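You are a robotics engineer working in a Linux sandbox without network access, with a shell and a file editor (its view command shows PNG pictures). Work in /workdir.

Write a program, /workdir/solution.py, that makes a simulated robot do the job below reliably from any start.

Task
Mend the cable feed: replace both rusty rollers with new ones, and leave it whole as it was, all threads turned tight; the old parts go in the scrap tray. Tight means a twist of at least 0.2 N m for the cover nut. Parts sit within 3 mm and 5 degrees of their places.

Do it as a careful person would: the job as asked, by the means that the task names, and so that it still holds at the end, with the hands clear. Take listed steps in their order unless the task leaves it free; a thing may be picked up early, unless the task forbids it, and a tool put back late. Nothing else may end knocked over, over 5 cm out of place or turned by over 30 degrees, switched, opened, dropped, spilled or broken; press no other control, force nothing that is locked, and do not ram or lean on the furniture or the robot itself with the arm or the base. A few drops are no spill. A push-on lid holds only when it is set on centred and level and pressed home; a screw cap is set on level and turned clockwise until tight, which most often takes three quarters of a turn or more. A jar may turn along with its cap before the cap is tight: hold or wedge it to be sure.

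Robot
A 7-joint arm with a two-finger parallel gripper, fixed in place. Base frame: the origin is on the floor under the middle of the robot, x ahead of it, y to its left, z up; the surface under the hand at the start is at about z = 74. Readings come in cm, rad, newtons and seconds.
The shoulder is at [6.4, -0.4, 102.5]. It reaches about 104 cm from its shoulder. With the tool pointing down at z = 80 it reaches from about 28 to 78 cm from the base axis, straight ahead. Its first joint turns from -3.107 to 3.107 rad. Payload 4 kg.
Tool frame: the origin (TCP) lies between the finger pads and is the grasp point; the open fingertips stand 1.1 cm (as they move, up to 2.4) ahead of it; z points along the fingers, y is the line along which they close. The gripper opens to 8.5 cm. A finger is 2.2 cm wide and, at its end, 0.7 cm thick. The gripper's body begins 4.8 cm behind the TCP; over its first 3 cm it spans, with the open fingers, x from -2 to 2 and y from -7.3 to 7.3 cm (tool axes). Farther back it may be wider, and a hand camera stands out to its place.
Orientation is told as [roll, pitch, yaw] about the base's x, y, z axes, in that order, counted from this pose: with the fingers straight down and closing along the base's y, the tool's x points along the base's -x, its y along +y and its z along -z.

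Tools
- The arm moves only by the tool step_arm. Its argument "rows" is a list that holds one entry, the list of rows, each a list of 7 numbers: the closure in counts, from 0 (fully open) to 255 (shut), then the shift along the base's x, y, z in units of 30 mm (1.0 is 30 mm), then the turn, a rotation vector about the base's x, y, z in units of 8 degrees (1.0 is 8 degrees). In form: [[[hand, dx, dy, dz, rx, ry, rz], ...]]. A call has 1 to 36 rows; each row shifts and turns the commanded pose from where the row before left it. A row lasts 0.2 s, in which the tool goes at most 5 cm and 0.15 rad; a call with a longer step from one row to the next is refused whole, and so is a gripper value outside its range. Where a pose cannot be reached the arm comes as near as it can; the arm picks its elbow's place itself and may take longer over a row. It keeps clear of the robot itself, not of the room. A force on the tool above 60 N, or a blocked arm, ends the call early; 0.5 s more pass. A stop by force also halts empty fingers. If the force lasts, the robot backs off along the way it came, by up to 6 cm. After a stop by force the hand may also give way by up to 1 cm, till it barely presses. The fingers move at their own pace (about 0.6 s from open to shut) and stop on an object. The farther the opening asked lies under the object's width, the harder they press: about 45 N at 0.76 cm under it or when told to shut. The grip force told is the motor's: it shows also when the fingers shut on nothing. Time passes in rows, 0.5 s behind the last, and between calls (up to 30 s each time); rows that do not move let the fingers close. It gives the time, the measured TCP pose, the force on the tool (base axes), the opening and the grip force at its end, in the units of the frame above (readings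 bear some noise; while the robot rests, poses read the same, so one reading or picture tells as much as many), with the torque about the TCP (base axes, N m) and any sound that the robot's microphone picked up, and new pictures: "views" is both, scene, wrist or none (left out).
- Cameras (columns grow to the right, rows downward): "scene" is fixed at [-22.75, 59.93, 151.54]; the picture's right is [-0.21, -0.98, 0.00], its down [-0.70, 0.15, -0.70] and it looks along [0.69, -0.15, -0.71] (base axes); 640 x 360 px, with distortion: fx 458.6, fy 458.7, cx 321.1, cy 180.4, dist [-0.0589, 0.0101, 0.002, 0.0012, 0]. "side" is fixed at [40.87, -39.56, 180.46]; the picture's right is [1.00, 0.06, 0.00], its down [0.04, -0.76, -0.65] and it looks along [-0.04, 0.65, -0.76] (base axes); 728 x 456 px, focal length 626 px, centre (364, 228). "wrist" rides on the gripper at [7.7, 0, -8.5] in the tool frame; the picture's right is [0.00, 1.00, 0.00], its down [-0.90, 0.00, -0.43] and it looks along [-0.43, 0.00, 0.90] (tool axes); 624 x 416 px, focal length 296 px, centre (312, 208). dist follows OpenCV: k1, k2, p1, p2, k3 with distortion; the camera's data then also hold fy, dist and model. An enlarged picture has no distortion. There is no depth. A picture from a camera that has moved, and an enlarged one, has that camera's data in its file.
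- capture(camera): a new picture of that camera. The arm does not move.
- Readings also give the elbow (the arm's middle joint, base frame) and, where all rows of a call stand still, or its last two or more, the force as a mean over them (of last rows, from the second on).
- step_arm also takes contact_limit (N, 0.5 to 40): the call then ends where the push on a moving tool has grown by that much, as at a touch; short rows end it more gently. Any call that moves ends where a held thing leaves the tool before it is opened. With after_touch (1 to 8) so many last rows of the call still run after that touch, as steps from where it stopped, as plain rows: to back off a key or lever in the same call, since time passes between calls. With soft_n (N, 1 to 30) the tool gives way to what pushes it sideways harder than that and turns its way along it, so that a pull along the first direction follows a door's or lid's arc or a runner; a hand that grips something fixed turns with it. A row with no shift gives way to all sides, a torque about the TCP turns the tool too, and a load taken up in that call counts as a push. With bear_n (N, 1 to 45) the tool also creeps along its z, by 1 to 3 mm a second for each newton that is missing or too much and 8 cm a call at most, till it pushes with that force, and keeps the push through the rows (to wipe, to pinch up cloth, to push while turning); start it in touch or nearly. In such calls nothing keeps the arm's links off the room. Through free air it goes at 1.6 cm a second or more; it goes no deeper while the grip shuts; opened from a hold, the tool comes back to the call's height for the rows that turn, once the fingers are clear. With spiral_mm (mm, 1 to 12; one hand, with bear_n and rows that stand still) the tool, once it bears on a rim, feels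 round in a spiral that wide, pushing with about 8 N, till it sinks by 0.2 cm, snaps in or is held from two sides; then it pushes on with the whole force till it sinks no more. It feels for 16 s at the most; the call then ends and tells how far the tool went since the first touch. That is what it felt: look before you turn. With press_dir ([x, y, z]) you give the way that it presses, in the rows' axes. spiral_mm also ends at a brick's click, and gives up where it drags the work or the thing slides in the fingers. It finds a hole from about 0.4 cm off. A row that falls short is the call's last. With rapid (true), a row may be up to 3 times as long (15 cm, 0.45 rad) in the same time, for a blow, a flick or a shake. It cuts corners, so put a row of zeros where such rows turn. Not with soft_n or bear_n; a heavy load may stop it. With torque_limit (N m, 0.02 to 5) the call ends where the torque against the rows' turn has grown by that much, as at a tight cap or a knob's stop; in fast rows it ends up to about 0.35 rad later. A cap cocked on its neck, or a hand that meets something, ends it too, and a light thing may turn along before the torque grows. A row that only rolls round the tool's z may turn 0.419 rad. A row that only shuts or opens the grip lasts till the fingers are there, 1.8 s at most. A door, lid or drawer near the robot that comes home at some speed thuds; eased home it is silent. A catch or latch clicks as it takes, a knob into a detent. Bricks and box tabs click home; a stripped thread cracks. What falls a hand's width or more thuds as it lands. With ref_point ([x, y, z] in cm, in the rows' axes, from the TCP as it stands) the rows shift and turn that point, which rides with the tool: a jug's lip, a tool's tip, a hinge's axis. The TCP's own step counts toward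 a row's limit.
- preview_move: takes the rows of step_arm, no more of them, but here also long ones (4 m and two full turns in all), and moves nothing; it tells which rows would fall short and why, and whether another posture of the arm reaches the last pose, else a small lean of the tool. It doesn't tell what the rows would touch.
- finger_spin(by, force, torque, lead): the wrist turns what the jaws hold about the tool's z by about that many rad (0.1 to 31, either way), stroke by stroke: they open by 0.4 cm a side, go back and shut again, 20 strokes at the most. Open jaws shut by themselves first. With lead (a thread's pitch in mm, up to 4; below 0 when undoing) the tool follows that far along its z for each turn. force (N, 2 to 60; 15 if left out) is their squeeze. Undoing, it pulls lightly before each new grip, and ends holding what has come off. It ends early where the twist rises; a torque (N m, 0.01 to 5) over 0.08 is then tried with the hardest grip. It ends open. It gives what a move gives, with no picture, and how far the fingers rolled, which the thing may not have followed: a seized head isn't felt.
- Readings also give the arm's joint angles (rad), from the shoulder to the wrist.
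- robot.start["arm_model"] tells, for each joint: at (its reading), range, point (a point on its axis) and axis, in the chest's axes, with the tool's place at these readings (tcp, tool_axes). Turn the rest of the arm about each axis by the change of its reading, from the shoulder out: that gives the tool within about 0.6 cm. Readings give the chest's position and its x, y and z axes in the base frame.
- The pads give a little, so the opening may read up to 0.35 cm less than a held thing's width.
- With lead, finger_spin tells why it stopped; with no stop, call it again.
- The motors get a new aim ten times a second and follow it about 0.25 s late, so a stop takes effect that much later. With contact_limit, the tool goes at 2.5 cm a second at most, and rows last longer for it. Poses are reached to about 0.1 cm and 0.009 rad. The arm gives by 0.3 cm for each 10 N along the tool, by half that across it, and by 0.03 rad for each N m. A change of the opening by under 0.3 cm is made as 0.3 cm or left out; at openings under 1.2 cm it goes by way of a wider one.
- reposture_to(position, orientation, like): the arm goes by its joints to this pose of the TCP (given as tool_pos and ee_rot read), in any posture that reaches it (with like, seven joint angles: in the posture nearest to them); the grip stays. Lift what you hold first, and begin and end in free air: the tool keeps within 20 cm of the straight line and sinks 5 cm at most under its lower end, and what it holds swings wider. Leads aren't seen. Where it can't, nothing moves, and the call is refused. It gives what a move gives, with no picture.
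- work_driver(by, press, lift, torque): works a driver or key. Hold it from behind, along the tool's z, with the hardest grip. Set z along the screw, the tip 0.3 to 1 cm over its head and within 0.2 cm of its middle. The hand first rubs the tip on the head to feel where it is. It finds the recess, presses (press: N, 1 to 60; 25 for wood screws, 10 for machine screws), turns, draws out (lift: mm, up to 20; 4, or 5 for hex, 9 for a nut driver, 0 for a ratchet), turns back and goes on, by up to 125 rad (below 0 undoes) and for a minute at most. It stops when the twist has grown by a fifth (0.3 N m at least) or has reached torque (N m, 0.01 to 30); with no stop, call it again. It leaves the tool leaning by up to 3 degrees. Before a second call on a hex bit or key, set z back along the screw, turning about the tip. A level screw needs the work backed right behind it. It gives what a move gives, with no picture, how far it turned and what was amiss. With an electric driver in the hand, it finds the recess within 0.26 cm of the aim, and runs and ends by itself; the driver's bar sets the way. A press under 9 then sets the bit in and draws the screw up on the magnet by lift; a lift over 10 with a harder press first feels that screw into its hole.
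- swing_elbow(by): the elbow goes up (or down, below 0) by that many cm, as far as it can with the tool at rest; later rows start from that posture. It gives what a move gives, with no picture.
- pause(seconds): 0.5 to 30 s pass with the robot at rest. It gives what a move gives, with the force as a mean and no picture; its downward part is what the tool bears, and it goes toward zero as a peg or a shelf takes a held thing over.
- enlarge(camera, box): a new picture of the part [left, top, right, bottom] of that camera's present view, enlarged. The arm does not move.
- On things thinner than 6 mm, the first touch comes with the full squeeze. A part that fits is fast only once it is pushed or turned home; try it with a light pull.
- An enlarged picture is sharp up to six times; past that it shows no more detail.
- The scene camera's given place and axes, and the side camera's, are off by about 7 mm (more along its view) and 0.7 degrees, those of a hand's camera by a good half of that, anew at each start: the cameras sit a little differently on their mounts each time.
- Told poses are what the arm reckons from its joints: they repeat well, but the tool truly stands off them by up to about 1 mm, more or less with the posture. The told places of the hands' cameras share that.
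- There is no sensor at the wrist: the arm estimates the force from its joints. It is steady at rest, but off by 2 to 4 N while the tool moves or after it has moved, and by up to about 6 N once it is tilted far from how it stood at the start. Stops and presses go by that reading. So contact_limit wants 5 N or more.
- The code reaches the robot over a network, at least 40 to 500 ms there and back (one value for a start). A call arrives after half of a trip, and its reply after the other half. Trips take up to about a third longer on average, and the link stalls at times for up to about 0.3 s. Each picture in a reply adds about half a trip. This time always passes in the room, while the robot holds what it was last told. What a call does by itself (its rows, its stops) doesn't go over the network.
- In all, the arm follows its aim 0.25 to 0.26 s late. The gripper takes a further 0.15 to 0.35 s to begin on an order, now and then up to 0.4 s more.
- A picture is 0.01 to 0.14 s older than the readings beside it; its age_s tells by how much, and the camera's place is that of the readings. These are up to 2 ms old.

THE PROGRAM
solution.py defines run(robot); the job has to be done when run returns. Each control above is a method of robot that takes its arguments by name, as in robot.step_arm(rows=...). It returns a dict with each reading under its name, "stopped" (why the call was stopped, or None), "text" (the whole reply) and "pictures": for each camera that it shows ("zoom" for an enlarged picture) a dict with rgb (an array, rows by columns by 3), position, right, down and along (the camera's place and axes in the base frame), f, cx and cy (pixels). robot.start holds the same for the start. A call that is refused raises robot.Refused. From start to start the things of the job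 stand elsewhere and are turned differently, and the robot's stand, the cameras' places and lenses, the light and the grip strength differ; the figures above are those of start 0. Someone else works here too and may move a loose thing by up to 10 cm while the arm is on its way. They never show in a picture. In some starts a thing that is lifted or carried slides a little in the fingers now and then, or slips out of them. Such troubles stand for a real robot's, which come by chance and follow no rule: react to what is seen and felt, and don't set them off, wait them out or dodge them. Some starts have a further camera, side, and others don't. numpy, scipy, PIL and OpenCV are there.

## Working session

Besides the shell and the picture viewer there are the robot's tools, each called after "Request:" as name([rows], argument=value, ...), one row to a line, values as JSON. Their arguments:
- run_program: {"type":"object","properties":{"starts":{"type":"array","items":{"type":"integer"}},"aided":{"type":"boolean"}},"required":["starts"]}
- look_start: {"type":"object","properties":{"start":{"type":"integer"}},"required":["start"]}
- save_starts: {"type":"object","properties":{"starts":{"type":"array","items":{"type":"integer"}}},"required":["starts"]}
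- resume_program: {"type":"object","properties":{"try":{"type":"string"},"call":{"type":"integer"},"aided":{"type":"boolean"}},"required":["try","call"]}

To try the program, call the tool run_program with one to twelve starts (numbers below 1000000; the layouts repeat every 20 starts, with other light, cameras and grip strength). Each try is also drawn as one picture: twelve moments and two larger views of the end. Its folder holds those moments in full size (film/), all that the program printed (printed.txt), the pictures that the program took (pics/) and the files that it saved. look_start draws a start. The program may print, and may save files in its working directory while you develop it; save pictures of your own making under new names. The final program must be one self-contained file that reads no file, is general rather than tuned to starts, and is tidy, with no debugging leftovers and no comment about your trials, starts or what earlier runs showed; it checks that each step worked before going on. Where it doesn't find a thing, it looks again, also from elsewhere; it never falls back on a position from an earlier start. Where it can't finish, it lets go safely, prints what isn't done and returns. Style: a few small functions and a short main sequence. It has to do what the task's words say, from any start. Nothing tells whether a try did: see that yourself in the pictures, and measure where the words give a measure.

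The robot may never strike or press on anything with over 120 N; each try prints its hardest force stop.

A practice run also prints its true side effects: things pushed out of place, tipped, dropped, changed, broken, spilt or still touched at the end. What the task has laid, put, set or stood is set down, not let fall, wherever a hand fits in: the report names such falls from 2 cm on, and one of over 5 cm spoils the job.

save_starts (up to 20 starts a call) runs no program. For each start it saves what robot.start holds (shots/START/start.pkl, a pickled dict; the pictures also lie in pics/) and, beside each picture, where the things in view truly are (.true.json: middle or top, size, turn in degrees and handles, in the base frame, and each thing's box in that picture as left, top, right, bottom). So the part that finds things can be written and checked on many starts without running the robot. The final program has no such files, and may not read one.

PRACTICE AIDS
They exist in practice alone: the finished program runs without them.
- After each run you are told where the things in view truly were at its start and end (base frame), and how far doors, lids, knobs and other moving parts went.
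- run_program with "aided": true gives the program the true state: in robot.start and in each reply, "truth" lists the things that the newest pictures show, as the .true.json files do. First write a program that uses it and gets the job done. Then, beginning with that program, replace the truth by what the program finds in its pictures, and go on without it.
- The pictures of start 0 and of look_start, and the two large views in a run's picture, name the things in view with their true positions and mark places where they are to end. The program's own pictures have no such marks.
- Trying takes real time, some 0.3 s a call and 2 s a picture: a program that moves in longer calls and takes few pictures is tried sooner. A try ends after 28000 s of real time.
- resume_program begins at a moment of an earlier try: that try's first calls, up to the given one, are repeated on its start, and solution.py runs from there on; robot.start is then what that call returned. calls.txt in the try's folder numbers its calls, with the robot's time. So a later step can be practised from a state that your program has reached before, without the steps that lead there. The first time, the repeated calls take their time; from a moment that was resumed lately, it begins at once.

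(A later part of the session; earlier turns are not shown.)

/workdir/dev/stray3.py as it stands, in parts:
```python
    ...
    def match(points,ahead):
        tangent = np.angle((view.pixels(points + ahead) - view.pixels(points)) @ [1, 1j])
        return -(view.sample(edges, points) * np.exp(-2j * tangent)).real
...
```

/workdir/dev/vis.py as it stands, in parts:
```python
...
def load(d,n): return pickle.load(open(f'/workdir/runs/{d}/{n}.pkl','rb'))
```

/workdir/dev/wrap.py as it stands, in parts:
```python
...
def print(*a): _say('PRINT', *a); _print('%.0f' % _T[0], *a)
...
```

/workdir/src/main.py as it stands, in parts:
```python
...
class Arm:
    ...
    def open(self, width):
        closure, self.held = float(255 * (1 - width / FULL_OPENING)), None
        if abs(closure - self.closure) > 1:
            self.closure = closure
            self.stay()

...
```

```bash
cd /workdir; for s in 0 2 5 15; do echo == $s; grep "OUTCOME\|PRINT\|CRASH\| tip " runs/017_start$s/log.txt | sed 's/array//g' | cut -c1-210 | head -60; done
```

```text
== 0
 337.2 #144 OUTCOME drop nut [ 3.2 -3.2 13.1]
 377.6 #158 OUTCOME  found (([  8. , -13. ,   0.8]), 174) truth [(([-14.5,  -0.5,   0.8]), 0), (([  8. , -13.1,   0.8]), 180)]
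 414.6 #168 OUTCOME  mishap the arm could not follow its path
 426.2 #176 PRINT While letting go: something is in the way of the nut
 455.3 #194 OUTCOME  found None truth [(([-14.5,  -0.5,   0.8]), 0), (([ 22.2, -12.6,   5.6]), 166)]
 474.1 #200 OUTCOME  found None truth [(([-14.5,  -0.5,   0.8]), 0), (([ 22.2, -12.6,   5.6]), 166)]
 514.7 #212 OUTCOME  found None truth [(([-14.5,  -0.5,   0.8]), 0), (([ 22.2, -12.6,   5.6]), 166)]
 564.6 #224 OUTCOME  found None truth [(([-14.5,  -0.5,   0.8]), 0), (([ 22.2, -12.6,   5.6]), 166)]
 564.6 #224 PRINT The fallen nut is not to be seen.
 575.7 #225 OUTCOME  end [(([-14.5,  -0.5,   0.8]), 0), (([ 22.2, -12.6,   5.6]), 166)] seen [([-14.4,  -0.3,   1.5]), ([ 22. , -13. ,   1.5])]
 601.9 #239 OUTCOME drop nut [-6.7 -2.7 13. ]
 616.8 #246 OUTCOME  found None truth [(([-14.5,  -0.5,   0.8]), 0), (([ -6.2, -70.6, -72.6]), 90)]
 639.4 #252 OUTCOME  found None truth [(([-14.5,  -0.5,   0.8]), 0), (([ -6.2, -70.6, -72.6]), 90)]
 657.6 #258 OUTCOME  found None truth [(([-14.5,  -0.5,   0.8]), 0), (([ -6.2, -70.6, -72.6]), 90)]
 681.1 #264 OUTCOME  found None truth [(([-14.5,  -0.5,   0.8]), 0), (([ -6.2, -70.6, -72.6]), 90)]
 681.1 #264 PRINT The fallen nut is not to be seen.
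 683.4 #265 OUTCOME  end [(([-14.5,  -0.5,   0.8]), 0), (([ -6.2, -70.6, -72.6]), 90)] seen [([-14.4,  -0.3,   1.5])]
 708.7 #280 OUTCOME drop nut [ -5.7 -11.7  11. ]
 749.0 #295 OUTCOME  found (([-10.8,  -9.7,   0.7]), 175) truth [(([-10.8,  -9.8,   0.8]), 180), (([ -6.2, -70.6, -72.6]), 90)]
 787.5 #306 OUTCOME  mishap the arm could not follow its path
 819.5 #324 OUTCOME  found None truth [(([-17.6, -11.3,   5.6]), 180), (([ -6.2, -70.6, -72.6]), 90)]
 842.1 #330 OUTCOME  found None truth [(([-17.6, -11.3,   5.6]), 180), (([ -6.2, -70.6, -72.6]), 90)]
 860.1 #336 OUTCOME  found None truth [(([-17.6, -11.3,   5.6]), 180), (([ -6.2, -70.6, -72.6]), 90)]
 883.2 #342 OUTCOME  found None truth [(([-17.6, -11.3,   5.6]), 180), (([ -6.2, -70.6, -72.6]), 90)]
 883.2 #342 PRINT The fallen nut is not to be seen.
 885.2 #343 OUTCOME  end [(([-17.6, -11.3,   5.6]), 180), (([ -6.2, -70.6, -72.6]), 90)] seen [([-17.5, -11.3,   1.5])]
 910.6 #358 OUTCOME drop nut [ 4.5 -3.1 11. ]
 928.3 #367 OUTCOME  found None truth [(([ -2.8, -41.4, -68.6]), 0), (([ -6.2, -70.6, -72.6]), 90)]
 946.8 #373 OUTCOME  found None truth [(([ -2.8, -41.4, -68.6]), 0), (([ -6.2, -70.6, -72.6]), 90)]
 964.5 #379 OUTCOME  found None truth [(([ -2.8, -41.4, -68.6]), 0), (([ -6.2, -70.6, -72.6]), 90)]
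 984.4 #385 OUTCOME  found None truth [(([ -2.8, -41.4, -68.6]), 0), (([ -6.2, -70.6, -72.6]), 90)]
 984.4 #385 PRINT The fallen nut is not to be seen.
 986.6 #386 OUTCOME  end [(([ -2.8, -41.4, -68.6]), 0), (([ -6.2, -70.6, -72.6]), 90)] seen []
1131.2 #468 OUTCOME drop new roller [ -1.4 -11.8  11. ]
1150.0 #477 OUTCOME  found None truth [(([-0.1,  2. ,  4.3]), 0), (([11.2, -9.8,  0.9]), 0), (([  2.3, -43.3, -68.5]), 180)]
1214.1 #489 OUTCOME  found None truth [(([-0.1,  2. ,  4.3]), 0), (([11.2, -9.8,  0.9]), 0), (([  2.3, -43.3, -68.5]), 180)]
1245.0 #495 OUTCOME  found None truth [(([11.2, -9.8,  0.9]), 0), (([  2.3, -43.3, -68.5]), 180)]
1304.0 #507 OUTCOME  found None truth [(([-0.1,  2. ,  4.3]), 0), (([11.2, -9.8,  0.9]), 0), (([  2.3, -43.3, -68.5]), 180)]
1304.0 #507 PRINT The fallen new roller is not to be seen.
1314.3 #508 OUTCOME  end [(([-0.1,  2. ,  4.3]), 0), (([11.2, -9.8,  0.9]), 0), (([  2.3, -43.3, -68.5]), 180)] seen [([11.1, -9.7,  1.7])]
1339.5 #522 OUTCOME drop new roller [ 4.8 -8.5  7.5]
1386.1 #536 OUTCOME  found (([ 5.7, -8.9,  1.3]), 19) truth [(([-0.1,  2. ,  4.3]), 0), (([ 5.6, -8.9,  1.4]), 18), (([  2.3, -43.3, -68.5]), 180)]
1437.5 #555 OUTCOME  end [(([-0.1,  2. ,  4.3]), 0), (([ 13.2, -11.1,   0.9]), 0), (([  2.3, -43.3, -68.5]), 180)] seen [([ 13.3, -11. ,   1.7])]
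1461.2 #570 OUTCOME drop new roller [ 6.  -1.4 11. ]
1513.0 #585 OUTCOME  found (([11.8,  3.1,  0.9]), 5) truth [(([-0.1,  2. ,  4.3]), 0), (([11.8,  3. ,  0.9]), 180), (([  2.3, -43.3, -68.5]), 180)]
1527.2 #586 OUTCOME  end [(([-0.1,  2. ,  4.3]), 0), (([11.8,  3. ,  0.9]), 180), (([  2.3, -43.3, -68.5]), 180)] seen [([11.8,  3.1,  1.7])]
1555.7 #602 OUTCOME drop new roller [ 2.3 -5.5 11. ]
1601.9 #617 OUTCOME  found (([ 2.6, -6.4,  0.9]), 1) truth [(([-0.1,  2. ,  4.3]), 0), (([ 2.5, -6.5,  0.9]), 0), (([  2.3, -43.3, -68.5]), 180)]
1615.0 #618 OUTCOME  end [(([-0.1,  2. ,  4.3]), 0), (([ 2.5, -6.5,  0.9]), 0), (([  2.3, -43.3, -68.5]), 180)] seen [([ 2.6, -6.4,  1.7])]
== 2
 307.9 #145 OUTCOME drop nut [-6.1 -1.7 11. ]
 345.8 #159 OUTCOME  found (([ -5.4, -11.3,   0.8]), 10) truth [(([ -5.3, -11.2,   0.7]), 0), (([-2.3, -9.1,  0.7]), 180)]
 356.0 #160 OUTCOME  end [(([ -5.3, -11.2,   0.7]), 0), (([-2.3, -9.1,  0.7]), 180)] seen [([-5.4, -9.9,  1.5]), ([ -5.4, -11.3,   1.5])]
 378.1 #175 OUTCOME drop nut [-12.3  -3.8  11. ]
 414.6 #190 OUTCOME  found (([-16.2,  -4. ,   1. ]), 44) truth [(([-16.3,  -4.1,   1. ]), 48), (([-2.3, -9.1,  0.7]), 180)]
 455.0 #203 tip nut [34.86 36.6  75.01] [-0.57 -0.4   0.71] -> [33.97 43.14 75.2 ]
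 493.8 #216 OUTCOME  found (([-21.1,  -0.2,   0.8]), 4) truth [(([-21.1,  -0.2,   0.7]), 0), (([-2.3, -9.1,  0.7]), 180)]
 505.9 #217 OUTCOME  end [(([-21.1,  -0.2,   0.7]), 0), (([-2.3, -9.1,  0.7]), 180)] seen [([-5.4, -9.9,  1.5]), ([-21.1,  -0.2,   1.5])]
 528.3 #231 OUTCOME drop nut [-13.   -1.5   8.1]
 569.9 #251 OUTCOME  found (([-19. ,   7.8,   0.7]), 177) truth [(([-19. ,   7.8,   0.7]), 180), (([-2.3, -9.1,  0.7]), 180)]
 612.4 #268 tip nut [41.27 46.88 74.68] [ 0.01 -0.05 -1.  ] -> [35.17 41.94 75.2 ]
 651.2 #281 OUTCOME  found (([-19.3,  -2.5,   0.8]), 2) truth [(([-19.3,  -2.5,   0.7]), 0), (([-2.3, -9.1,  0.7]), 180)]
 663.8 #282 OUTCOME  end [(([-19.3,  -2.5,   0.7]), 0), (([-2.3, -9.1,  0.7]), 180)] seen [([-5.4, -9.9,  1.5]), ([-19.3,  -2.5,   1.5])]
 685.9 #296 OUTCOME drop nut [-7.8 -5.8 13.1]
 724.9 #310 OUTCOME  found (([ -9.6, -10. ,   0.8]), 175) truth [(([-9.6, -9.9,  0.7]), 180), (([-2.3, -9.1,  0.7]), 180)]
 766.7 #323 tip nut [35.35 27.68 74.79] [-0.07  0.05 -1.  ] -> [34.77 41.54 75.2 ]
 780.9 #329 OUTCOME  mishap the arm could not follow its path
 794.4 #335 OUTCOME  mishap the arm could not follow its path
 808.0 #341 OUTCOME  mishap the arm could not follow its path
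 821.5 #347 OUTCOME  mishap the arm could not follow its path
 835.0 #353 OUTCOME  mishap the arm could not follow its path
 835.8 #354 OUTCOME  end [(([-20. ,   0.9,   0.7]), 180), (([-2.3, -9.1,  0.7]), 180)] seen [([-5.4, -9.9,  1.5])]
 869.3 #377 PRINT scrap a rusty roller: the arm could not follow its path
 882.0 #383 PRINT scrap a rusty roller: the arm could not follow its path
 895.4 #389 PRINT scrap a rusty roller: the arm could not follow its path
 908.7 #395 PRINT scrap a rusty roller: the arm could not follow its path
 922.1 #401 PRINT scrap a rusty roller: the arm could not follow its path
 935.4 #407 PRINT scrap a rusty roller: the arm could not follow its path
 948.9 #413 PRINT scrap a rusty roller: the arm could not follow its path
 962.2 #419 PRINT scrap a rusty roller: the arm could not follow its path
1008.0 #445 PRINT scrap a rusty roller: the arm could not follow its path
1021.6 #451 PRINT scrap a rusty roller: the arm could not follow its path
1035.1 #457 PRINT scrap a rusty roller: the arm could not follow its path
1048.6 #463 PRINT scrap a rusty roller: the arm could not follow its path
1062.3 #469 PRINT scrap a rusty roller: the arm could not follow its path
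1075.8 #475 PRINT scrap a rusty roller: the arm could not follow its path
1089.4 #481 PRINT scrap a rusty roller: the arm could not follow its path
1118.6 #502 OUTCOME drop new roller [-8.7  0.6 11. ]
1132.0 #509 OUTCOME  mishap the arm could not follow its path
1145.5 #515 OUTCOME  mishap the arm could not follow its path
1159.0 #521 OUTCOME  mishap the arm could not follow its path
1172.7 #527 OUTCOME  mishap the arm could not follow its path
1186.1 #533 OUTCOME  mishap the arm could not follow its path
1186.9 #534 OUTCOME  end [(([-0. ,  2.2,  4.2]), 0), (([-8.4,  0.5,  1.6]), 0), (([-12.8,  -0.2,   0.8]), 0)] seen [([-12.7,  -0.2,   1.7])]
1188.7 #536 OUTCOME pick failed the arm could not follow its path
== 5
 335.6 #141 OUTCOME drop nut [ 9.9  0.1 13. ]
 351.0 #149 OUTCOME  found None truth [(([-5.4, -9.9,  0.7]), 0), (([11. ,  0. ,  3.5]), 0)]
 373.6 #155 OUTCOME  found None truth [(([-5.4, -9.9,  0.7]), 0), (([11. ,  0. ,  3.5]), 0)]
 393.6 #161 OUTCOME  found None truth [(([-5.4, -9.9,  0.7]), 0), (([11. ,  0. ,  3.5]), 0)]
 416.3 #167 OUTCOME  found None truth [(([-5.4, -9.9,  0.7]), 0), (([11. ,  0. ,  3.5]), 0)]
 416.3 #167 PRINT The fallen nut is not to be seen.
 422.9 #168 OUTCOME  end [(([-5.4, -9.9,  0.7]), 0), (([11. ,  0. ,  3.5]), 0)] seen [([-5.3, -9.9,  1.5])]
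 445.0 #183 OUTCOME drop nut [-10.7  -7.2  11.1]
 484.0 #198 OUTCOME  found (([-9.9, -5. ,  1.3]), 89) truth [(([-10. ,  -4.9,   1.3]), 90), (([11. ,  0. ,  3.5]), 0)]
 524.6 #211 tip nut [45.73 45.58 75.25] [0.94 0.35 0.02] -> [38.24 45.65 75.19]
 564.6 #224 OUTCOME  found (([-15. , -10.9,   0.8]), 4) truth [(([-15.1, -10.8,   0.7]), 0), (([11. ,  0. ,  3.5]), 0)]
 577.2 #225 OUTCOME  end [(([-15.1, -10.8,   0.7]), 0), (([11. ,  0. ,  3.5]), 0)] seen [([-15. , -10.9,   1.5])]
 601.4 #240 OUTCOME drop nut [ 8.9 -4.8 11.1]
 618.8 #249 OUTCOME  found None truth [(([  3.1, -38.5, -73. ]), 48), (([11. ,  0. ,  3.5]), 0)]
 640.7 #255 OUTCOME  found None truth [(([  3.1, -38.5, -73. ]), 48), (([11. ,  0. ,  3.5]), 0)]
 662.2 #261 OUTCOME  found None truth [(([  3.1, -38.5, -73. ]), 48), (([11. ,  0. ,  3.5]), 0)]
 681.2 #267 OUTCOME  found None truth [(([  3.1, -38.5, -73. ]), 48), (([11. ,  0. ,  3.5]), 0)]
 681.2 #267 PRINT The fallen nut is not to be seen.
 687.5 #268 OUTCOME  end [(([  3.1, -38.5, -73. ]), 48), (([11. ,  0. ,  3.5]), 0)] seen []
 747.9 #310 OUTCOME pick failed the nut is not where it was seen
 873.3 #390 OUTCOME drop new roller [-8.8 -5.4 10.9]
 918.6 #404 OUTCOME  found (([ -9.5, -10.8,   0.9]), 13) truth [(([-11. ,   3.7,   0.8]), 0), (([ -9.7, -10.8,   0.8]), 0)]
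 931.7 #405 OUTCOME  end [(([-11. ,   3.7,   0.8]), 0), (([ -9.7, -10.8,   0.8]), 0)] seen [([-11. ,   3.6,   1.7]), ([ -9.5, -10.8,   1.7])]
 958.7 #419 OUTCOME drop new roller [-4.6 -6.6  8.6]
1005.0 #433 OUTCOME  found (([-4.8, -7.7,  1.4]), 19) truth [(([-0.1,  2.1,  4.2]), 0), (([-11. ,   3.7,   0.8]), 0), (([-4.8, -7.7,  1.3]), 20)]
1050.8 #451 OUTCOME  end [(([-0.1,  2.1,  4.2]), 0), (([-11. ,   3.7,   0.8]), 0), (([-11.1,  -9.2,   0.8]), 0)] seen [([-11. ,   3.6,   1.7]), ([-11. ,  -9.4,   1.7])]
1072.3 #465 OUTCOME drop new roller [ 5.3 -8.5 13. ]
1118.7 #478 OUTCOME  found (([ 5.3, -6.1,  0.9]), 174) truth [(([-0.1,  2.1,  4.2]), 0), (([-11. ,   3.7,   0.8]), 0), (([ 5.2, -6.1,  0.8]), 0)]
1132.9 #479 OUTCOME  end [(([-0.1,  2.1,  4.2]), 0), (([-11. ,   3.7,   0.8]), 0), (([ 5.2, -6.1,  0.8]), 0)] seen [([-11. ,   3.6,   1.7]), ([ 5.3, -6.1,  1.7])]
1158.4 #494 OUTCOME drop new roller [-4.9 -3.  11. ]
1205.7 #509 OUTCOME  found (([ -6.8, -12.8,   0.9]), 178) truth [(([-0.1,  2.1,  4.2]), 0), (([-11. ,   3.7,   0.8]), 0), (([ -6.7, -12.8,   0.8]), 0)]
1220.9 #510 OUTCOME  end [(([-0.1,  2.1,  4.2]), 0), (([-11. ,   3.7,   0.8]), 0), (([ -6.7, -12.8,   0.8]), 0)] seen [([-11. ,   3.6,   1.7]), ([ -6.8, -12.8,   1.7])]
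== 15
 318.6 #144 OUTCOME drop nut [-4.1 -4.8 11.1]
 357.5 #159 OUTCOME  found (([-2.5, -6. ,  0.8]), 4) truth [(([-14.7,  -0.1,   0.8]), 0), (([-2.5, -6. ,  0.8]), 0)]
 369.8 #160 OUTCOME  end [(([-14.7,  -0.1,   0.8]), 0), (([-2.5, -6. ,  0.8]), 0)] seen [([-14.7,  -0. ,   1.5]), ([-2.5, -6. ,  1.5])]
 393.9 #175 OUTCOME drop nut [-9.4 -6.  11. ]
 433.1 #189 OUTCOME  found (([-8.7, -6.6,  1. ]), 49) truth [(([-14.7,  -0.1,   0.8]), 0), (([-8.7, -6.7,  1.1]), 48)]
 480.2 #202 tip nut [27.76 32.98 74.95] [ 0.18 -0.73  0.66] -> [22.95 47.06 75.17]
 520.4 #215 OUTCOME  found (([-22.1,   0.1,   0.8]), 3) truth [(([-14.7,  -0.1,   0.8]), 0), (([-22.1,   0.1,   0.8]), 0)]
 533.0 #216 OUTCOME  end [(([-14.7,  -0.1,   0.8]), 0), (([-22.1,   0.1,   0.8]), 0)] seen [([-14.7,  -0. ,   1.5]), ([-22.1,   0.1,   1.5])]
 555.9 #230 OUTCOME drop nut [-5.6 -4.3 12.9]
 594.8 #244 OUTCOME  found (([ 3. , -9.4,  0.7]), 171) truth [(([-14.7,  -0.1,   0.8]), 0), (([ 2.9, -9.5,  0.8]), 180)]
 636.9 #257 tip nut [34.03 22.73 74.63] [ 0.15 -0.04 -0.99] -> [57.35  3.46 75.17]
 676.9 #270 OUTCOME  found (([33.8, -5.3,  0.7]), 174) truth [(([-14.7,  -0.1,   0.8]), 0), (([33.8, -5.3,  0.8]), 180)]
 714.5 #283 tip nut [58.71  3.79 74.65] [ 0.07  0.07 -0.99] -> [65.75  3.86 75.17]
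 756.1 #296 OUTCOME  found (([37.1, -2.3,  0.8]), 9) truth [(([-14.7,  -0.1,   0.8]), 0), (([37.2, -2.2,  0.8]), 0)]
 768.5 #297 OUTCOME  end [(([-14.7,  -0.1,   0.8]), 0), (([37.2, -2.2,  0.8]), 0)] seen [([-14.7,  -0. ,   1.5]), ([37.1, -2.3,  1.5])]
 793.4 #311 OUTCOME drop nut [-3.5 -1.1 13. ]
 831.3 #325 OUTCOME  found (([-2.9, -1.3,  7. ]), 4) truth [(([-14.7,  -0.1,   0.8]), 0), (([-2.9, -1.3,  7. ]), 0)]
 870.4 #344 OUTCOME  end [(([-14.7,  -0.1,   0.8]), 0), (([-2.5, -9.9,  0.8]), 0)] seen [([-14.7,  -0. ,   1.5]), ([-2.5, -9.9,  1.5])]
 991.9 #422 OUTCOME drop new roller [-2.6 -8.3 10.4]
1037.7 #436 OUTCOME  found (([-2.5, -8.2,  1.2]), 153) truth [(([0. , 2.2, 4.3]), 0), (([-12.8,  -9. ,   0.9]), 0), (([-2.6, -8.8,  0.9]), 0)]
1079.2 #449 tip new roller [30.96 27.4  75.18] [-0.38 -0.25  0.89] -> [22.95 47.06 75.51]
1121.1 #462 OUTCOME  found (([-22.4,   0.6,   0.9]), 177) truth [(([0. , 2.2, 4.3]), 0), (([-12.8,  -9. ,   0.9]), 0), (([-22.4,   0.5,   0.9]), 0)]
1135.3 #463 OUTCOME  end [(([0. , 2.2, 4.3]), 0), (([-12.8,  -9. ,   0.9]), 0), (([-22.4,   0.5,   0.9]), 0)] seen [([-12.9,  -9. ,   1.7]), ([-22.4,   0.6,   1.7])]
1160.6 #478 OUTCOME drop new roller [-8.4 -1.7 11. ]
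1206.0 #492 OUTCOME  found (([-16.3,  -0.3,   1.5]), 92) truth [(([0. , 2.2, 4.3]), 0), (([-12.8,  -9. ,   0.9]), 0), (([-16.2,  -0.3,   1.7]), 90)]
1251.0 #504 OUTCOME  mishap the arm could not follow its path
1310.2 #528 OUTCOME  found None truth [(([0. , 2.2, 4.3]), 0), (([-12.8,  -9. ,   0.9]), 0), (([-24.5,  -4.8,   1.7]), 90)]
1341.4 #534 OUTCOME  found None truth [(([0. , 2.2, 4.3]), 0), (([-12.8,  -9. ,   0.9]), 0), (([-24.5,  -4.8,   1.7]), 90)]
1399.3 #546 OUTCOME  found (([-24.4,  -4.8,   1.8]), 89) truth [(([0. , 2.2, 4.3]), 0), (([-12.8,  -9. ,   0.9]), 0), (([-24.5,  -4.8,   1.7]), 90)]
1439.4 #558 tip new roller [17.92 45.39 75.78] [ 0.23  0.97 -0.02] -> [12.55 50.26 75.51]
1481.0 #571 OUTCOME  found (([-31.7,  -5.1,   0.8]), 179) truth [(([0. , 2.2, 4.3]), 0), (([-12.8,  -9. ,   0.9]), 0), (([-24.5,  -4.8,   1.7]), 90)]
1495.4 #572 OUTCOME  end [(([0. , 2.2, 4.3]), 0), (([-12.8,  -9. ,   0.9]), 0), (([-24.5,  -4.8,   1.7]), 90)] seen [([-12.9,  -9. ,   1.7]), ([-24.9,  -3.4,   1.7]), ([-31.7,  -5.1,   1.7])]
1520.4 #586 OUTCOME drop new roller [-7.6 -8.1 12.9]
1565.8 #599 OUTCOME  found (([-6.8, -7.2,  0.9]), 173) truth [(([0. , 2.2, 4.3]), 0), (([-12.8,  -9. ,   0.9]), 0), (([-6.8, -7.1,  0.9]), 180)]
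1580.1 #600 OUTCOME  end [(([0. , 2.2, 4.3]), 0), (([-12.8,  -9. ,   0.9]), 0), (([-6.8, -7.1,  0.9]), 180)] seen [([-12.9,  -9. ,   1.7]), ([-24.9,  -3.4,   1.7]), ([-6.8, -7.2,  1.7])]
1604.5 #615 OUTCOME drop new roller [-2.6 -0.6 11.1]
1654.5 #631 OUTCOME  found (([-3.2,  1.4,  4.8]), 86) truth [(([0. , 2.2, 4.3]), 0), (([-12.8,  -9. ,   0.9]), 0), (([-3.2,  1.3,  4.9]), 90)]
1692.5 #643 tip new roller [37.27 34.68 78.79] [-0.62  0.79 -0.06] -> [16.55 53.46 75.51]
1733.1 #656 OUTCOME  found (([-31.1,   0. ,   0.8]), 4) truth [(([0. , 2.2, 4.3]), 0), (([-12.8,  -9. ,   0.9]), 0), (([-31.2,  -0.1,   0.9]), 0)]
1746.3 #657 OUTCOME  end [(([0. , 2.2, 4.3]), 0), (([-12.8,  -9. ,   0.9]), 0), (([-31.2,  -0.1,   0.9]), 0)] seen [([-12.9,  -9. ,   1.7]), ([-24.9,  -3.4,   1.7]), ([-31.1,   0. ,   1.7])]
```

```bash
cd /workdir && cat > dev/lg.py <<'E'
import sys,re,pickle,numpy as np
run,lo,hi=sys.argv[1],int(sys.argv[2]),int(sys.argv[3]); log=pickle.load(open(f'/workdir/runs/{run}/log.pkl','rb'))
for l in open(f'/workdir/runs/{run}/log.txt'):
    m=re.match(r'\s*[\d.]+ #(\d+)',l)
    if m and lo<=int(m[1])<=hi and 'OUTCOME  found' not in l:
        l=re.sub(r' Mz \S+','',l.rstrip()).replace('array','').replace("{'contact_limit': 7}",'CL').replace("{'views': 'wrist'}",'V')
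        j=log[int(m[1])][2].get('joint_angles') or log[int(m[1])][2].get('joint angles')
        print(l[:230], np.degrees(j).round().astype(int).tolist() if len(sys.argv)>4 and '  . ' in l and j else '')
E
python3 dev/lg.py 017_start0 159 178 j; echo; python3 dev/lg.py 017_start2 316 331 j
```

```text
 389.6 #159    . step_a 15  [35.12, 30.72, 86.86] [   0.1   -0.1 -133.2] F [-0.3, 0.8, 0.3] w 3.33 0.0 [17, 36, -43, 105, 31, 52, -28]
 391.0 #160    . step_a 1  [35.12, 30.76, 86.87] [   0.1    0.  -133.3] F [0.1, 1.0, 0.0] w 4.03 0.0 [17, 36, -43, 105, 31, 52, -28]
 398.3 #161    . step_a 33 CL [35.14, 30.7, 78.75] [   0.   -14.7 -133.4] F [1.2, 1.8, 0.4] w 4.03 0.0 [24, 52, -38, 93, 31, 62, -27]
 400.9 #162    . step_a 9 CL [35.09, 30.76, 76.6] [  -0.2  -15.4 -133.4] F [0.7, 2.2, -0.5] w 4.03 0.0 [25, 54, -37, 93, 32, 61, -27]
 402.2 #163    . step_a 1  [35.09, 30.76, 76.6] [  -0.2  -15.3 -133.4] F [0.6, 2.3, -0.7] w 2.47 44.8 [25, 54, -37, 93, 32, 61, -27]
 403.9 #164    . step_a 5 {'contact_limit': 12} [35.08, 30.83, 78.33] [  -0.2  -15.3 -133.4] F [0.7, 2.1, -2.0] w 2.47 44.6 [24, 52, -38, 93, 31, 63, -27]
 403.9 #164 TRUTH cover nut [35.0, 30.8, 76.5] yaw -61.0 tilt 180 inhand 
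 403.9 #164 parking nut [35.14 30.75 75.43] -> [52.61 18.41 75.4 ] 
 405.4 #165    . step_a 3  [35.1, 30.75, 81.41] [   0.     0.2 -133.4] F [0.4, 2.0, -1.5] w 2.47 44.7 [21, 40, -38, 108, 36, 44, -33]
 405.4 #165 TRUTH cover nut [35.4, 31.1, 79.6] yaw -61.0 tilt 164 inhand 
 408.1 #166    . step_a 10  [52.66, 18.45, 81.34] [   0.    -0.1 -158.8] F [-0.5, 2.4, -0.7] w 2.47 44.5 [1, 47, -34, 92, 31, 51, -26]
 408.1 #166 TRUTH cover nut [53.0, 18.7, 79.5] yaw -86.0 tilt 165 inhand 
 413.6 #167    . step_a 9  [51.03, 17.8, 77.75] [   0.1   59.9 -158.5] F [2.1, 0.8, -1.2] w 2.47 45.5 [-29, 115, -78, 145, 175, 100, -80]
 413.6 #167 TRUTH cover nut [52.7, 18.5, 77.2] yaw -74.0 tilt 105 inhand 
 414.6 #168    . step_a 1  [51.04, 17.81, 77.74] [   0.2   59.8 -158.4] F [2.3, 0.7, -1.1] w 2.47 45.2 out of reach, approached as far as the arm can: row 1 (row 1: joint 4, 5 at its end (1 is at the shoulder); short by 0.9 cm and [-29, 115, -78, 145, 175, 100, -81]
 414.6 #168 OUTCOME  mishap the arm could not follow its path 
 414.6 #168 parking nut [51.04 17.81 77.74] -> [51.01 18.01 75.4 ] 
 414.6 #168 clear_yaw [51.01 18.01 75.4 ] -> -158.20 
 417.2 #169    . step_a 8  [51.06, 17.8, 81.46] [  -0.2    0.  -158.2] F [-0.3, 2.2, -0.7] w 2.47 44.9 [-16, 85, -99, 95, 83, 98, -58]
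 417.2 #169 TRUTH cover nut [51.4, 18.0, 79.6] yaw -85.0 tilt 165 inhand 
 418.2 #170    . step_a 1  [50.99, 18.02, 81.31] [  -0.1    0.1 -158.2] F [-0.7, 2.2, -0.1] w 2.47 44.8 [-16, 85, -99, 95, 84, 98, -59]
 419.2 #171    . step_a 1  [51.0, 18.01, 81.33] [  -0.1    0.2 -158.3] F [-0.7, 2.2, 0.1] w 2.47 44.8 [-16, 85, -99, 95, 84, 98, -59]
 419.2 #172 hold -> ([-0.9  -0.02 -0.33],R[ 0. 12.  0.]) 
 422.2 #173    . step_a 2  [50.27, 17.63, 77.97] [   0.   -12.4 -158.3] F [-0.4, 1.1, 0.0] w 2.47 44.5 [-12, 86, -92, 84, 76, 100, -51]
 422.2 #173 TRUTH cover nut [50.3, 17.7, 76.1] yaw -86.0 tilt 177 inhand 
 423.1 #174    . step_a 1  [50.21, 17.74, 76.84] [   0.3  -11.9 -158.3] F [-0.6, 1.0, -0.1] w 2.47 44.8 [-12, 86, -91, 85, 77, 99, -52]
 423.1 #174 TRUTH cover nut [50.2, 17.8, 75.0] yaw -86.0 tilt 176 inhand 
 424.7 #175    . step_a 6 CL [50.32, 17.7, 76.64] [   0.4  -11.8 -158.3] F [-1.1, 0.9, 0.6] w 2.47 45.0 TOUCH [-12, 86, -91, 84, 77, 99, -52]
 426.2 #176    . step_a 5 CL [50.29, 17.71, 76.64] [   0.4  -11.8 -158.3] F [-1.0, 1.0, 0.2] w 2.47 44.8 TOUCH [-12, 86, -90, 85, 77, 98, -52]
 426.2 #176 lower [51.01 18.01 75.4 ] -158.20 0.40 ([-0.9  -0.02 -0.33],R[ 0. 12.  0.]) -> 75.91 
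 426.2 #176 PRINT While letting go: something is in the way of the nut 
 426.2 #176 parking nut [50.29 17.71 76.64] -> [45.01 20.81 75.4 ] 
 426.2 #176 clear_yaw [45.01 20.81 75.4 ] -> -151.93 
 427.4 #177    . step_a 2  [50.24, 17.75, 81.44] [  -0.5    0.  -158.3] F [-0.6, 3.1, -1.2] w 2.47 44.6 [-17, 81, -95, 97, 80, 94, -59]
 427.4 #177 TRUTH cover nut [50.6, 17.9, 79.7] yaw -85.0 tilt 166 inhand 
 428.7 #178    . step_a 3  [44.97, 20.82, 81.35] [   0.4    0.3 -151.8] F [-0.5, 0.4, -2.5] w 2.47 44.7 [-13, 80, -95, 104, 80, 93, -64]
 428.7 #178 TRUTH cover nut [45.3, 21.0, 79.6] yaw -79.0 tilt 165 inhand 

 754.2 #316    . step_a 5 {'contact_limit': 12} [35.39, 27.7, 78.42] [   0.1    0.4 -176.5] F [0.1, -0.1, -0.9] w 2.48 52.8 [55, 36, 17, 115, -18, 31, -22]
 754.2 #316 TRUTH cover nut [35.4, 27.7, 76.5] yaw 74.0 tilt 180 inhand 
 754.2 #316 parking nut [35.35 27.68 75.54] -> [34.77 41.54 75.47] 
 755.0 #317    . step_a 1  [35.34, 27.66, 81.51] [   0.2   -0.2 -176.5] F [0.3, -0.1, -2.8] w 2.48 52.8 [56, 33, 18, 113, -16, 37, -24]
 755.0 #317 TRUTH cover nut [35.3, 27.6, 79.6] yaw 74.0 tilt 179 inhand 
 756.9 #318    . step_a 7  [34.81, 41.64, 81.38] [  -0.1   -0.1 -124.8] F [0.2, -0.3, -1.6] w 2.48 52.9 [58, 41, 4, 92, -4, 47, 3]
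 756.9 #318 TRUTH cover nut [34.8, 41.6, 79.4] yaw 125.0 tilt 179 inhand 
 761.5 #319    . step_a 9  [33.87, 40.11, 78.43] [   0.5   60.  -124.2] F [1.1, -3.4, 0.9] w 2.48 52.7 [15, 87, -54, 145, -6, -94, 61]
 761.5 #319 TRUTH cover nut [34.8, 41.5, 77.4] yaw 142.0 tilt 120 inhand 
 762.3 #320    . step_a 1  [33.83, 40.18, 77.34] [  -0.6   60.4 -125.4] F [2.0, -4.3, 0.8] w 2.48 52.5 [15, 89, -52, 144, -3, -95, 60]
 762.3 #320 TRUTH cover nut [34.7, 41.5, 76.3] yaw 142.0 tilt 120 inhand 
 764.4 #321    . step_a 7 CL [33.79, 40.17, 76.38] [  -0.7   60.8 -125.4] F [1.4, -4.8, 1.4] w 2.48 52.9 TOUCH [15, 90, -50, 144, -1, -96, 60]
 764.4 #321 TRUTH cover nut [34.7, 41.5, 75.4] yaw 142.0 tilt 120 inhand 
 765.7 #322    . step_a 3 CL [33.79, 40.17, 76.39] [  -0.6   60.5 -125.3] F [0.9, -4.9, 1.5] w 2.48 52.6 TOUCH [16, 90, -50, 144, -1, -95, 60]
 765.7 #322 lower [34.77 41.54 75.2 ] -124.71 0.60 ([ 0.   0.  -1.9],R[  0. -60.   0.]) -> 76.15 
 766.7 #323    . step_a 1  [33.78, 40.17, 76.38] [  -0.6   60.5 -125.3] F [1.2, -4.3, 0.4] w 3.43 0.0 [16, 90, -50, 144, -1, -95, 60]
 766.7 #323 TRUTH cover nut [35.7, 42.7, 74.7] yaw 126.0 tilt 180 
 766.7 #323 tip nut [35.35 27.68 74.79] [-0.07  0.05 -1.  ] -> [34.77 41.54 75.2 ] 
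 769.6 #324    . step_a 9  [33.78, 40.25, 86.99] [  -0.1   -0.2 -125.1] F [0.1, -1.2, -0.1] w 3.43 0.0 [18, 59, -75, 91, -122, -76, 134]
 773.2 #325    . step_a 15  [34.77, 41.48, 89.98] [  0.   -0.2 125.2] F [0.0, 1.0, -2.3] w 3.43 0.1 [26, 45, -53, 86, -142, -68, 40]
 773.9 #326    . step_a 1 V [34.78, 41.45, 89.95] [  0.   -0.2 125.3] F [0.0, 0.9, -2.1] w 3.43 0.1 [26, 45, -53, 86, -142, -68, 40]
 777.6 #327    . step_a 15  [34.81, 41.55, 90.01] [   0.     0.2 -124.8] F [1.1, 1.1, -2.4] w 3.43 0.0 [19, 58, -76, 86, -123, -81, 137]
 778.3 #328    . step_a 1 V [34.8, 41.56, 90.01] [   0.     0.2 -124.9] F [1.1, 1.2, -2.5] w 3.43 0.2 [19, 58, -76, 86, -123, -81, 137]
 780.9 #329    . step_a 15  [34.78, 41.54, 89.9] [  0.3   0.  -73.2] F [-0.5, 0.0, -0.4] w 3.43 0.1 out of reach, approached as far as the arm can: row 8 (row 8: joint 6, 7 at its end (1 is at the shoulder); short by 0.0 cm and 0. [24, 86, -117, 86, -92, -117, 175]
 780.9 #329 OUTCOME  mishap the arm could not follow its path 
 781.7 #330    . step_a 1  [34.8, 41.58, 87.02] [ -0.3   0.  -73.1] F [-0.6, 0.1, -1.1] w 3.43 0.1 [23, 88, -115, 88, -91, -115, 175]
 786.7 #331    . step_a 22  [34.72, 41.47, 89.99] [  0.1   0.1 125.4] F [0.5, -0.1, -1.6] w 3.43 0.1 [19, 64, -86, 86, -116, -89, 22]
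```

```bash
cd /workdir && python3 dev/lg.py 017_start0 179 194 | cut -c1-170; python3 dev/lg.py 017_start5 139 149 | cut -c1-170; cat dev/zs.py; python3 dev/zs.py 3 017_start5:145,017_start5:147,017_start5:149,017_start0:190,017_start0:192,017_start0:194
```

```text
 429.7 #179    . step_a 1  [45.06, 20.79, 81.34] [   0.3    0.2 -151.8] F [-0.3, 0.5, -2.4] w 2.47 44.8 
 429.7 #180 hold -> ([ 0.08  0.02 -1.67],R[ 0.  17.6  0. ]) 
 432.6 #181    . step_a 3  [45.5, 21.11, 78.99] [   0.   -17.8 -151.8] F [0.3, 1.4, -0.2] w 2.47 44.8 
 432.6 #181 TRUTH cover nut [45.3, 21.1, 77.1] yaw -79.0 tilt 176 inhand 
 433.5 #182    . step_a 1  [45.52, 21.09, 77.94] [   0.   -17.8 -151.7] F [-0.4, 1.0, 1.1] w 2.47 45.1 
 433.5 #182 TRUTH cover nut [45.4, 21.1, 76.1] yaw -79.0 tilt 176 inhand 
 435.5 #183    . step_a 6 CL [45.56, 21.1, 76.66] [   0.   -17.8 -151.8] F [-0.1, 0.6, 2.0] w 2.47 44.7 
 435.5 #183 TRUTH cover nut [45.4, 21.1, 74.8] yaw -79.0 tilt 176 inhand 
 435.5 #183 lower [45.01 20.81 75.4 ] -151.93 0.40 ([ 0.08  0.02 -1.67],R[ 0.  17.6  0. ]) -> 76.96 
 437.0 #184    . step_a 1  [45.56, 21.09, 76.66] [   0.   -17.8 -152.2] F [-0.2, 0.7, 1.0] w 3.43 0.1 
 438.5 #185    . step_a 3  [45.51, 20.99, 86.95] [   0.1    0.5 -151.8] F [0.3, 0.7, 0.4] w 3.48 0.2 
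 439.4 #186    . step_a 1  [45.04, 20.9, 86.89] [  -0.3    0.  -152.3] F [0.7, 0.7, -0.3] w 3.43 0.2 
 440.4 #187    . step_a 1 V [45.04, 20.9, 86.89] [  -0.3    0.  -152.3] F [0.7, 0.6, -0.1] w 3.43 0.0 
 441.5 #188    . step_a 1  [45.05, 20.87, 86.86] [   0.1   -0.4 -152.3] F [0.1, 0.9, 0.3] w 3.48 0.1 
 444.6 #189    . step_a 12  [38.59, 41.12, 89.85] [  0.3   0.4 121.3] F [1.1, 0.5, -0.4] w 3.43 0.0 
 445.6 #190    . step_a 1 V [38.6, 41.09, 89.86] [  0.2   0.3 121.4] F [1.0, 0.4, -0.3] w 3.48 0.1 
 449.5 #191    . step_a 15  [38.69, 41.11, 89.94] [  -0.1   -0.2 -128.5] F [-0.7, 1.1, -0.6] w 3.48 0.1 
 450.4 #192    . step_a 1 V [38.69, 41.11, 89.94] [  -0.1   -0.2 -128.6] F [-0.7, 1.3, -0.6] w 3.43 0.0 
 454.3 #193    . step_a 15  [38.64, 41.1, 89.86] [  0.1   0.  -18.4] F [0.6, 2.4, 0.9] w 3.43 0.1 
 455.3 #194    . step_a 1 V [38.65, 41.11, 89.88] [  0.1   0.  -18.6] F [0.5, 2.3, 0.8] w 3.43 0.0 
 455.3 #194 lying_pose nut [26.64 29.09 74.5 ] [50.64 53.09 83.3 ] -> (None,None,0) 
 455.3 #194 stand_up nut [38.64 41.09 86.95] -> False 
 333.1 #139    . step_a 6  [64.84, 33.64, 86.95] [  -0.1    0.  -160.2] F [0.9, -0.1, -0.8] w 2.5 41.6 
 333.1 #139 TRUTH cover nut [64.9, 33.7, 85.1] yaw -118.0 tilt 0 inhand 
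 334.2 #140    . step_a 2  [63.22, 35.12, 86.99] [   0.     0.1 -160.7] F [2.0, -0.3, -1.3] w 3.31 0.1 
 334.2 #140 TRUTH cover nut [64.0, 34.4, 77.6] yaw -121.0 tilt 3 
 335.6 #141    . step_a 4  [63.23, 35.11, 86.96] [  -0.1    0.  -160.7] F [2.0, -0.2, -1.4] w 3.31 0.1 
 335.6 #141 OUTCOME drop nut [ 9.9  0.1 13. ] 
 336.5 #142    . step_a 1  [63.23, 35.11, 86.97] [  -0.1    0.1 -160.7] F [1.9, -0.1, -1.3] w 3.31 0.1 
 337.3 #143    . step_a 1  [63.23, 35.11, 86.97] [  -0.1    0.  -160.7] F [1.8, -0.1, -1.5] w 3.31 0.1 
 340.8 #144    . step_a 14  [63.18, 35.23, 89.96] [ -0.1  -0.2 101.8] F [1.3, -0.1, -0.4] w 3.31 0.1 
 341.7 #145    . step_a 1 V [63.2, 35.19, 89.92] [ -0.1  -0.2 101.9] F [1.2, -0.2, -0.7] w 3.31 0.1 
 345.4 #146    . step_a 15  [63.25, 35.14, 89.91] [   0.    -0.1 -148.3] F [1.3, 0.8, -2.6] w 3.31 0.0 
 346.3 #147    . step_a 1 V [63.27, 35.1, 90.03] [   0.     0.  -148.5] F [1.6, 0.0, -1.6] w 3.31 0.1 
 350.1 #148    . step_a 15  [63.22, 35.06, 89.86] [  0.    0.1 -38.6] F [0.4, -0.3, -0.7] w 3.31 0.0 
 351.0 #149    . step_a 1 V [63.22, 35.08, 89.88] [  0.    0.1 -38.7] F [0.4, -0.2, -0.8] w 3.31 0.1 
 351.0 #149 lying_pose nut [51.23 23.11 74.56] [75.23 47.11 83.36] -> ([66.08 35.23 75.64],[ 0.38 -0.93 -0.  ],0.05) 
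 351.0 #149 stand_up nut [63.23 35.11 86.96] -> False 
import sys; from rp import *
# zs.py cols run:i,j,k run:...   (montage of logged pictures)
ims=[]; cols=int(sys.argv[1]); W=1872//cols if cols>3 else 624
for a in sys.argv[2:]:
    run,idx=a.split(':'); f=Fake(run)
    z=[i for i in pics(f) if f.log[i][0]=='enlarge']
    for i in idx.split(','):
        i=z[int(i[1:])] if i[0]=='z' else int(i)
        p=dec(f.log[i][2])['pictures']; im=cv2.resize(list(p.values())[0]['rgb'][:,:,::-1],(W,W*2//3),interpolation=cv2.INTER_AREA); cv2.putText(im,f'{run[-7:]} #{i}',(4,16),0,0.5,(0,255,255),1); ims.append(im)
while len(ims)%cols: ims.append(np.zeros_like(ims[0]))
cv2.imwrite('/workdir/tmp/m.png',np.vstack([np.hstack(ims[i:i+cols]) for i in range(0,len(ims),cols)]))Traceback (most recent call last):
  File "/workdir/dev/zs.py", line 5, in <module>
    run,idx=a.split(':'); f=Fake(run)
    ^^^^^^^
ValueError: too many values to unpack (expected 2)
```

```bash
cd /workdir/dev && python3 zs.py 3 017_start5:145,147,149 017_start0:187,190,192; grep -n "TRUTH cover nut" ../runs/017_start0/log.txt | sed -n '/#18[0-9]/,$p' | head -5
```

```text
280: 432.6 #181 TRUTH cover nut [45.3, 21.1, 77.1] yaw -79.0 tilt 176 inhand
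282: 433.5 #182 TRUTH cover nut [45.4, 21.1, 76.1] yaw -79.0 tilt 176 inhand
284: 435.5 #183 TRUTH cover nut [45.4, 21.1, 74.8] yaw -79.0 tilt 176 inhand
359: 592.4 #234 TRUTH cover nut [45.4, 21.1, 74.8] yaw -79.0 tilt 180 inhand
361: 594.2 #235 TRUTH cover nut [45.3, 21.1, 76.5] yaw -79.0 tilt 180 inhand
```

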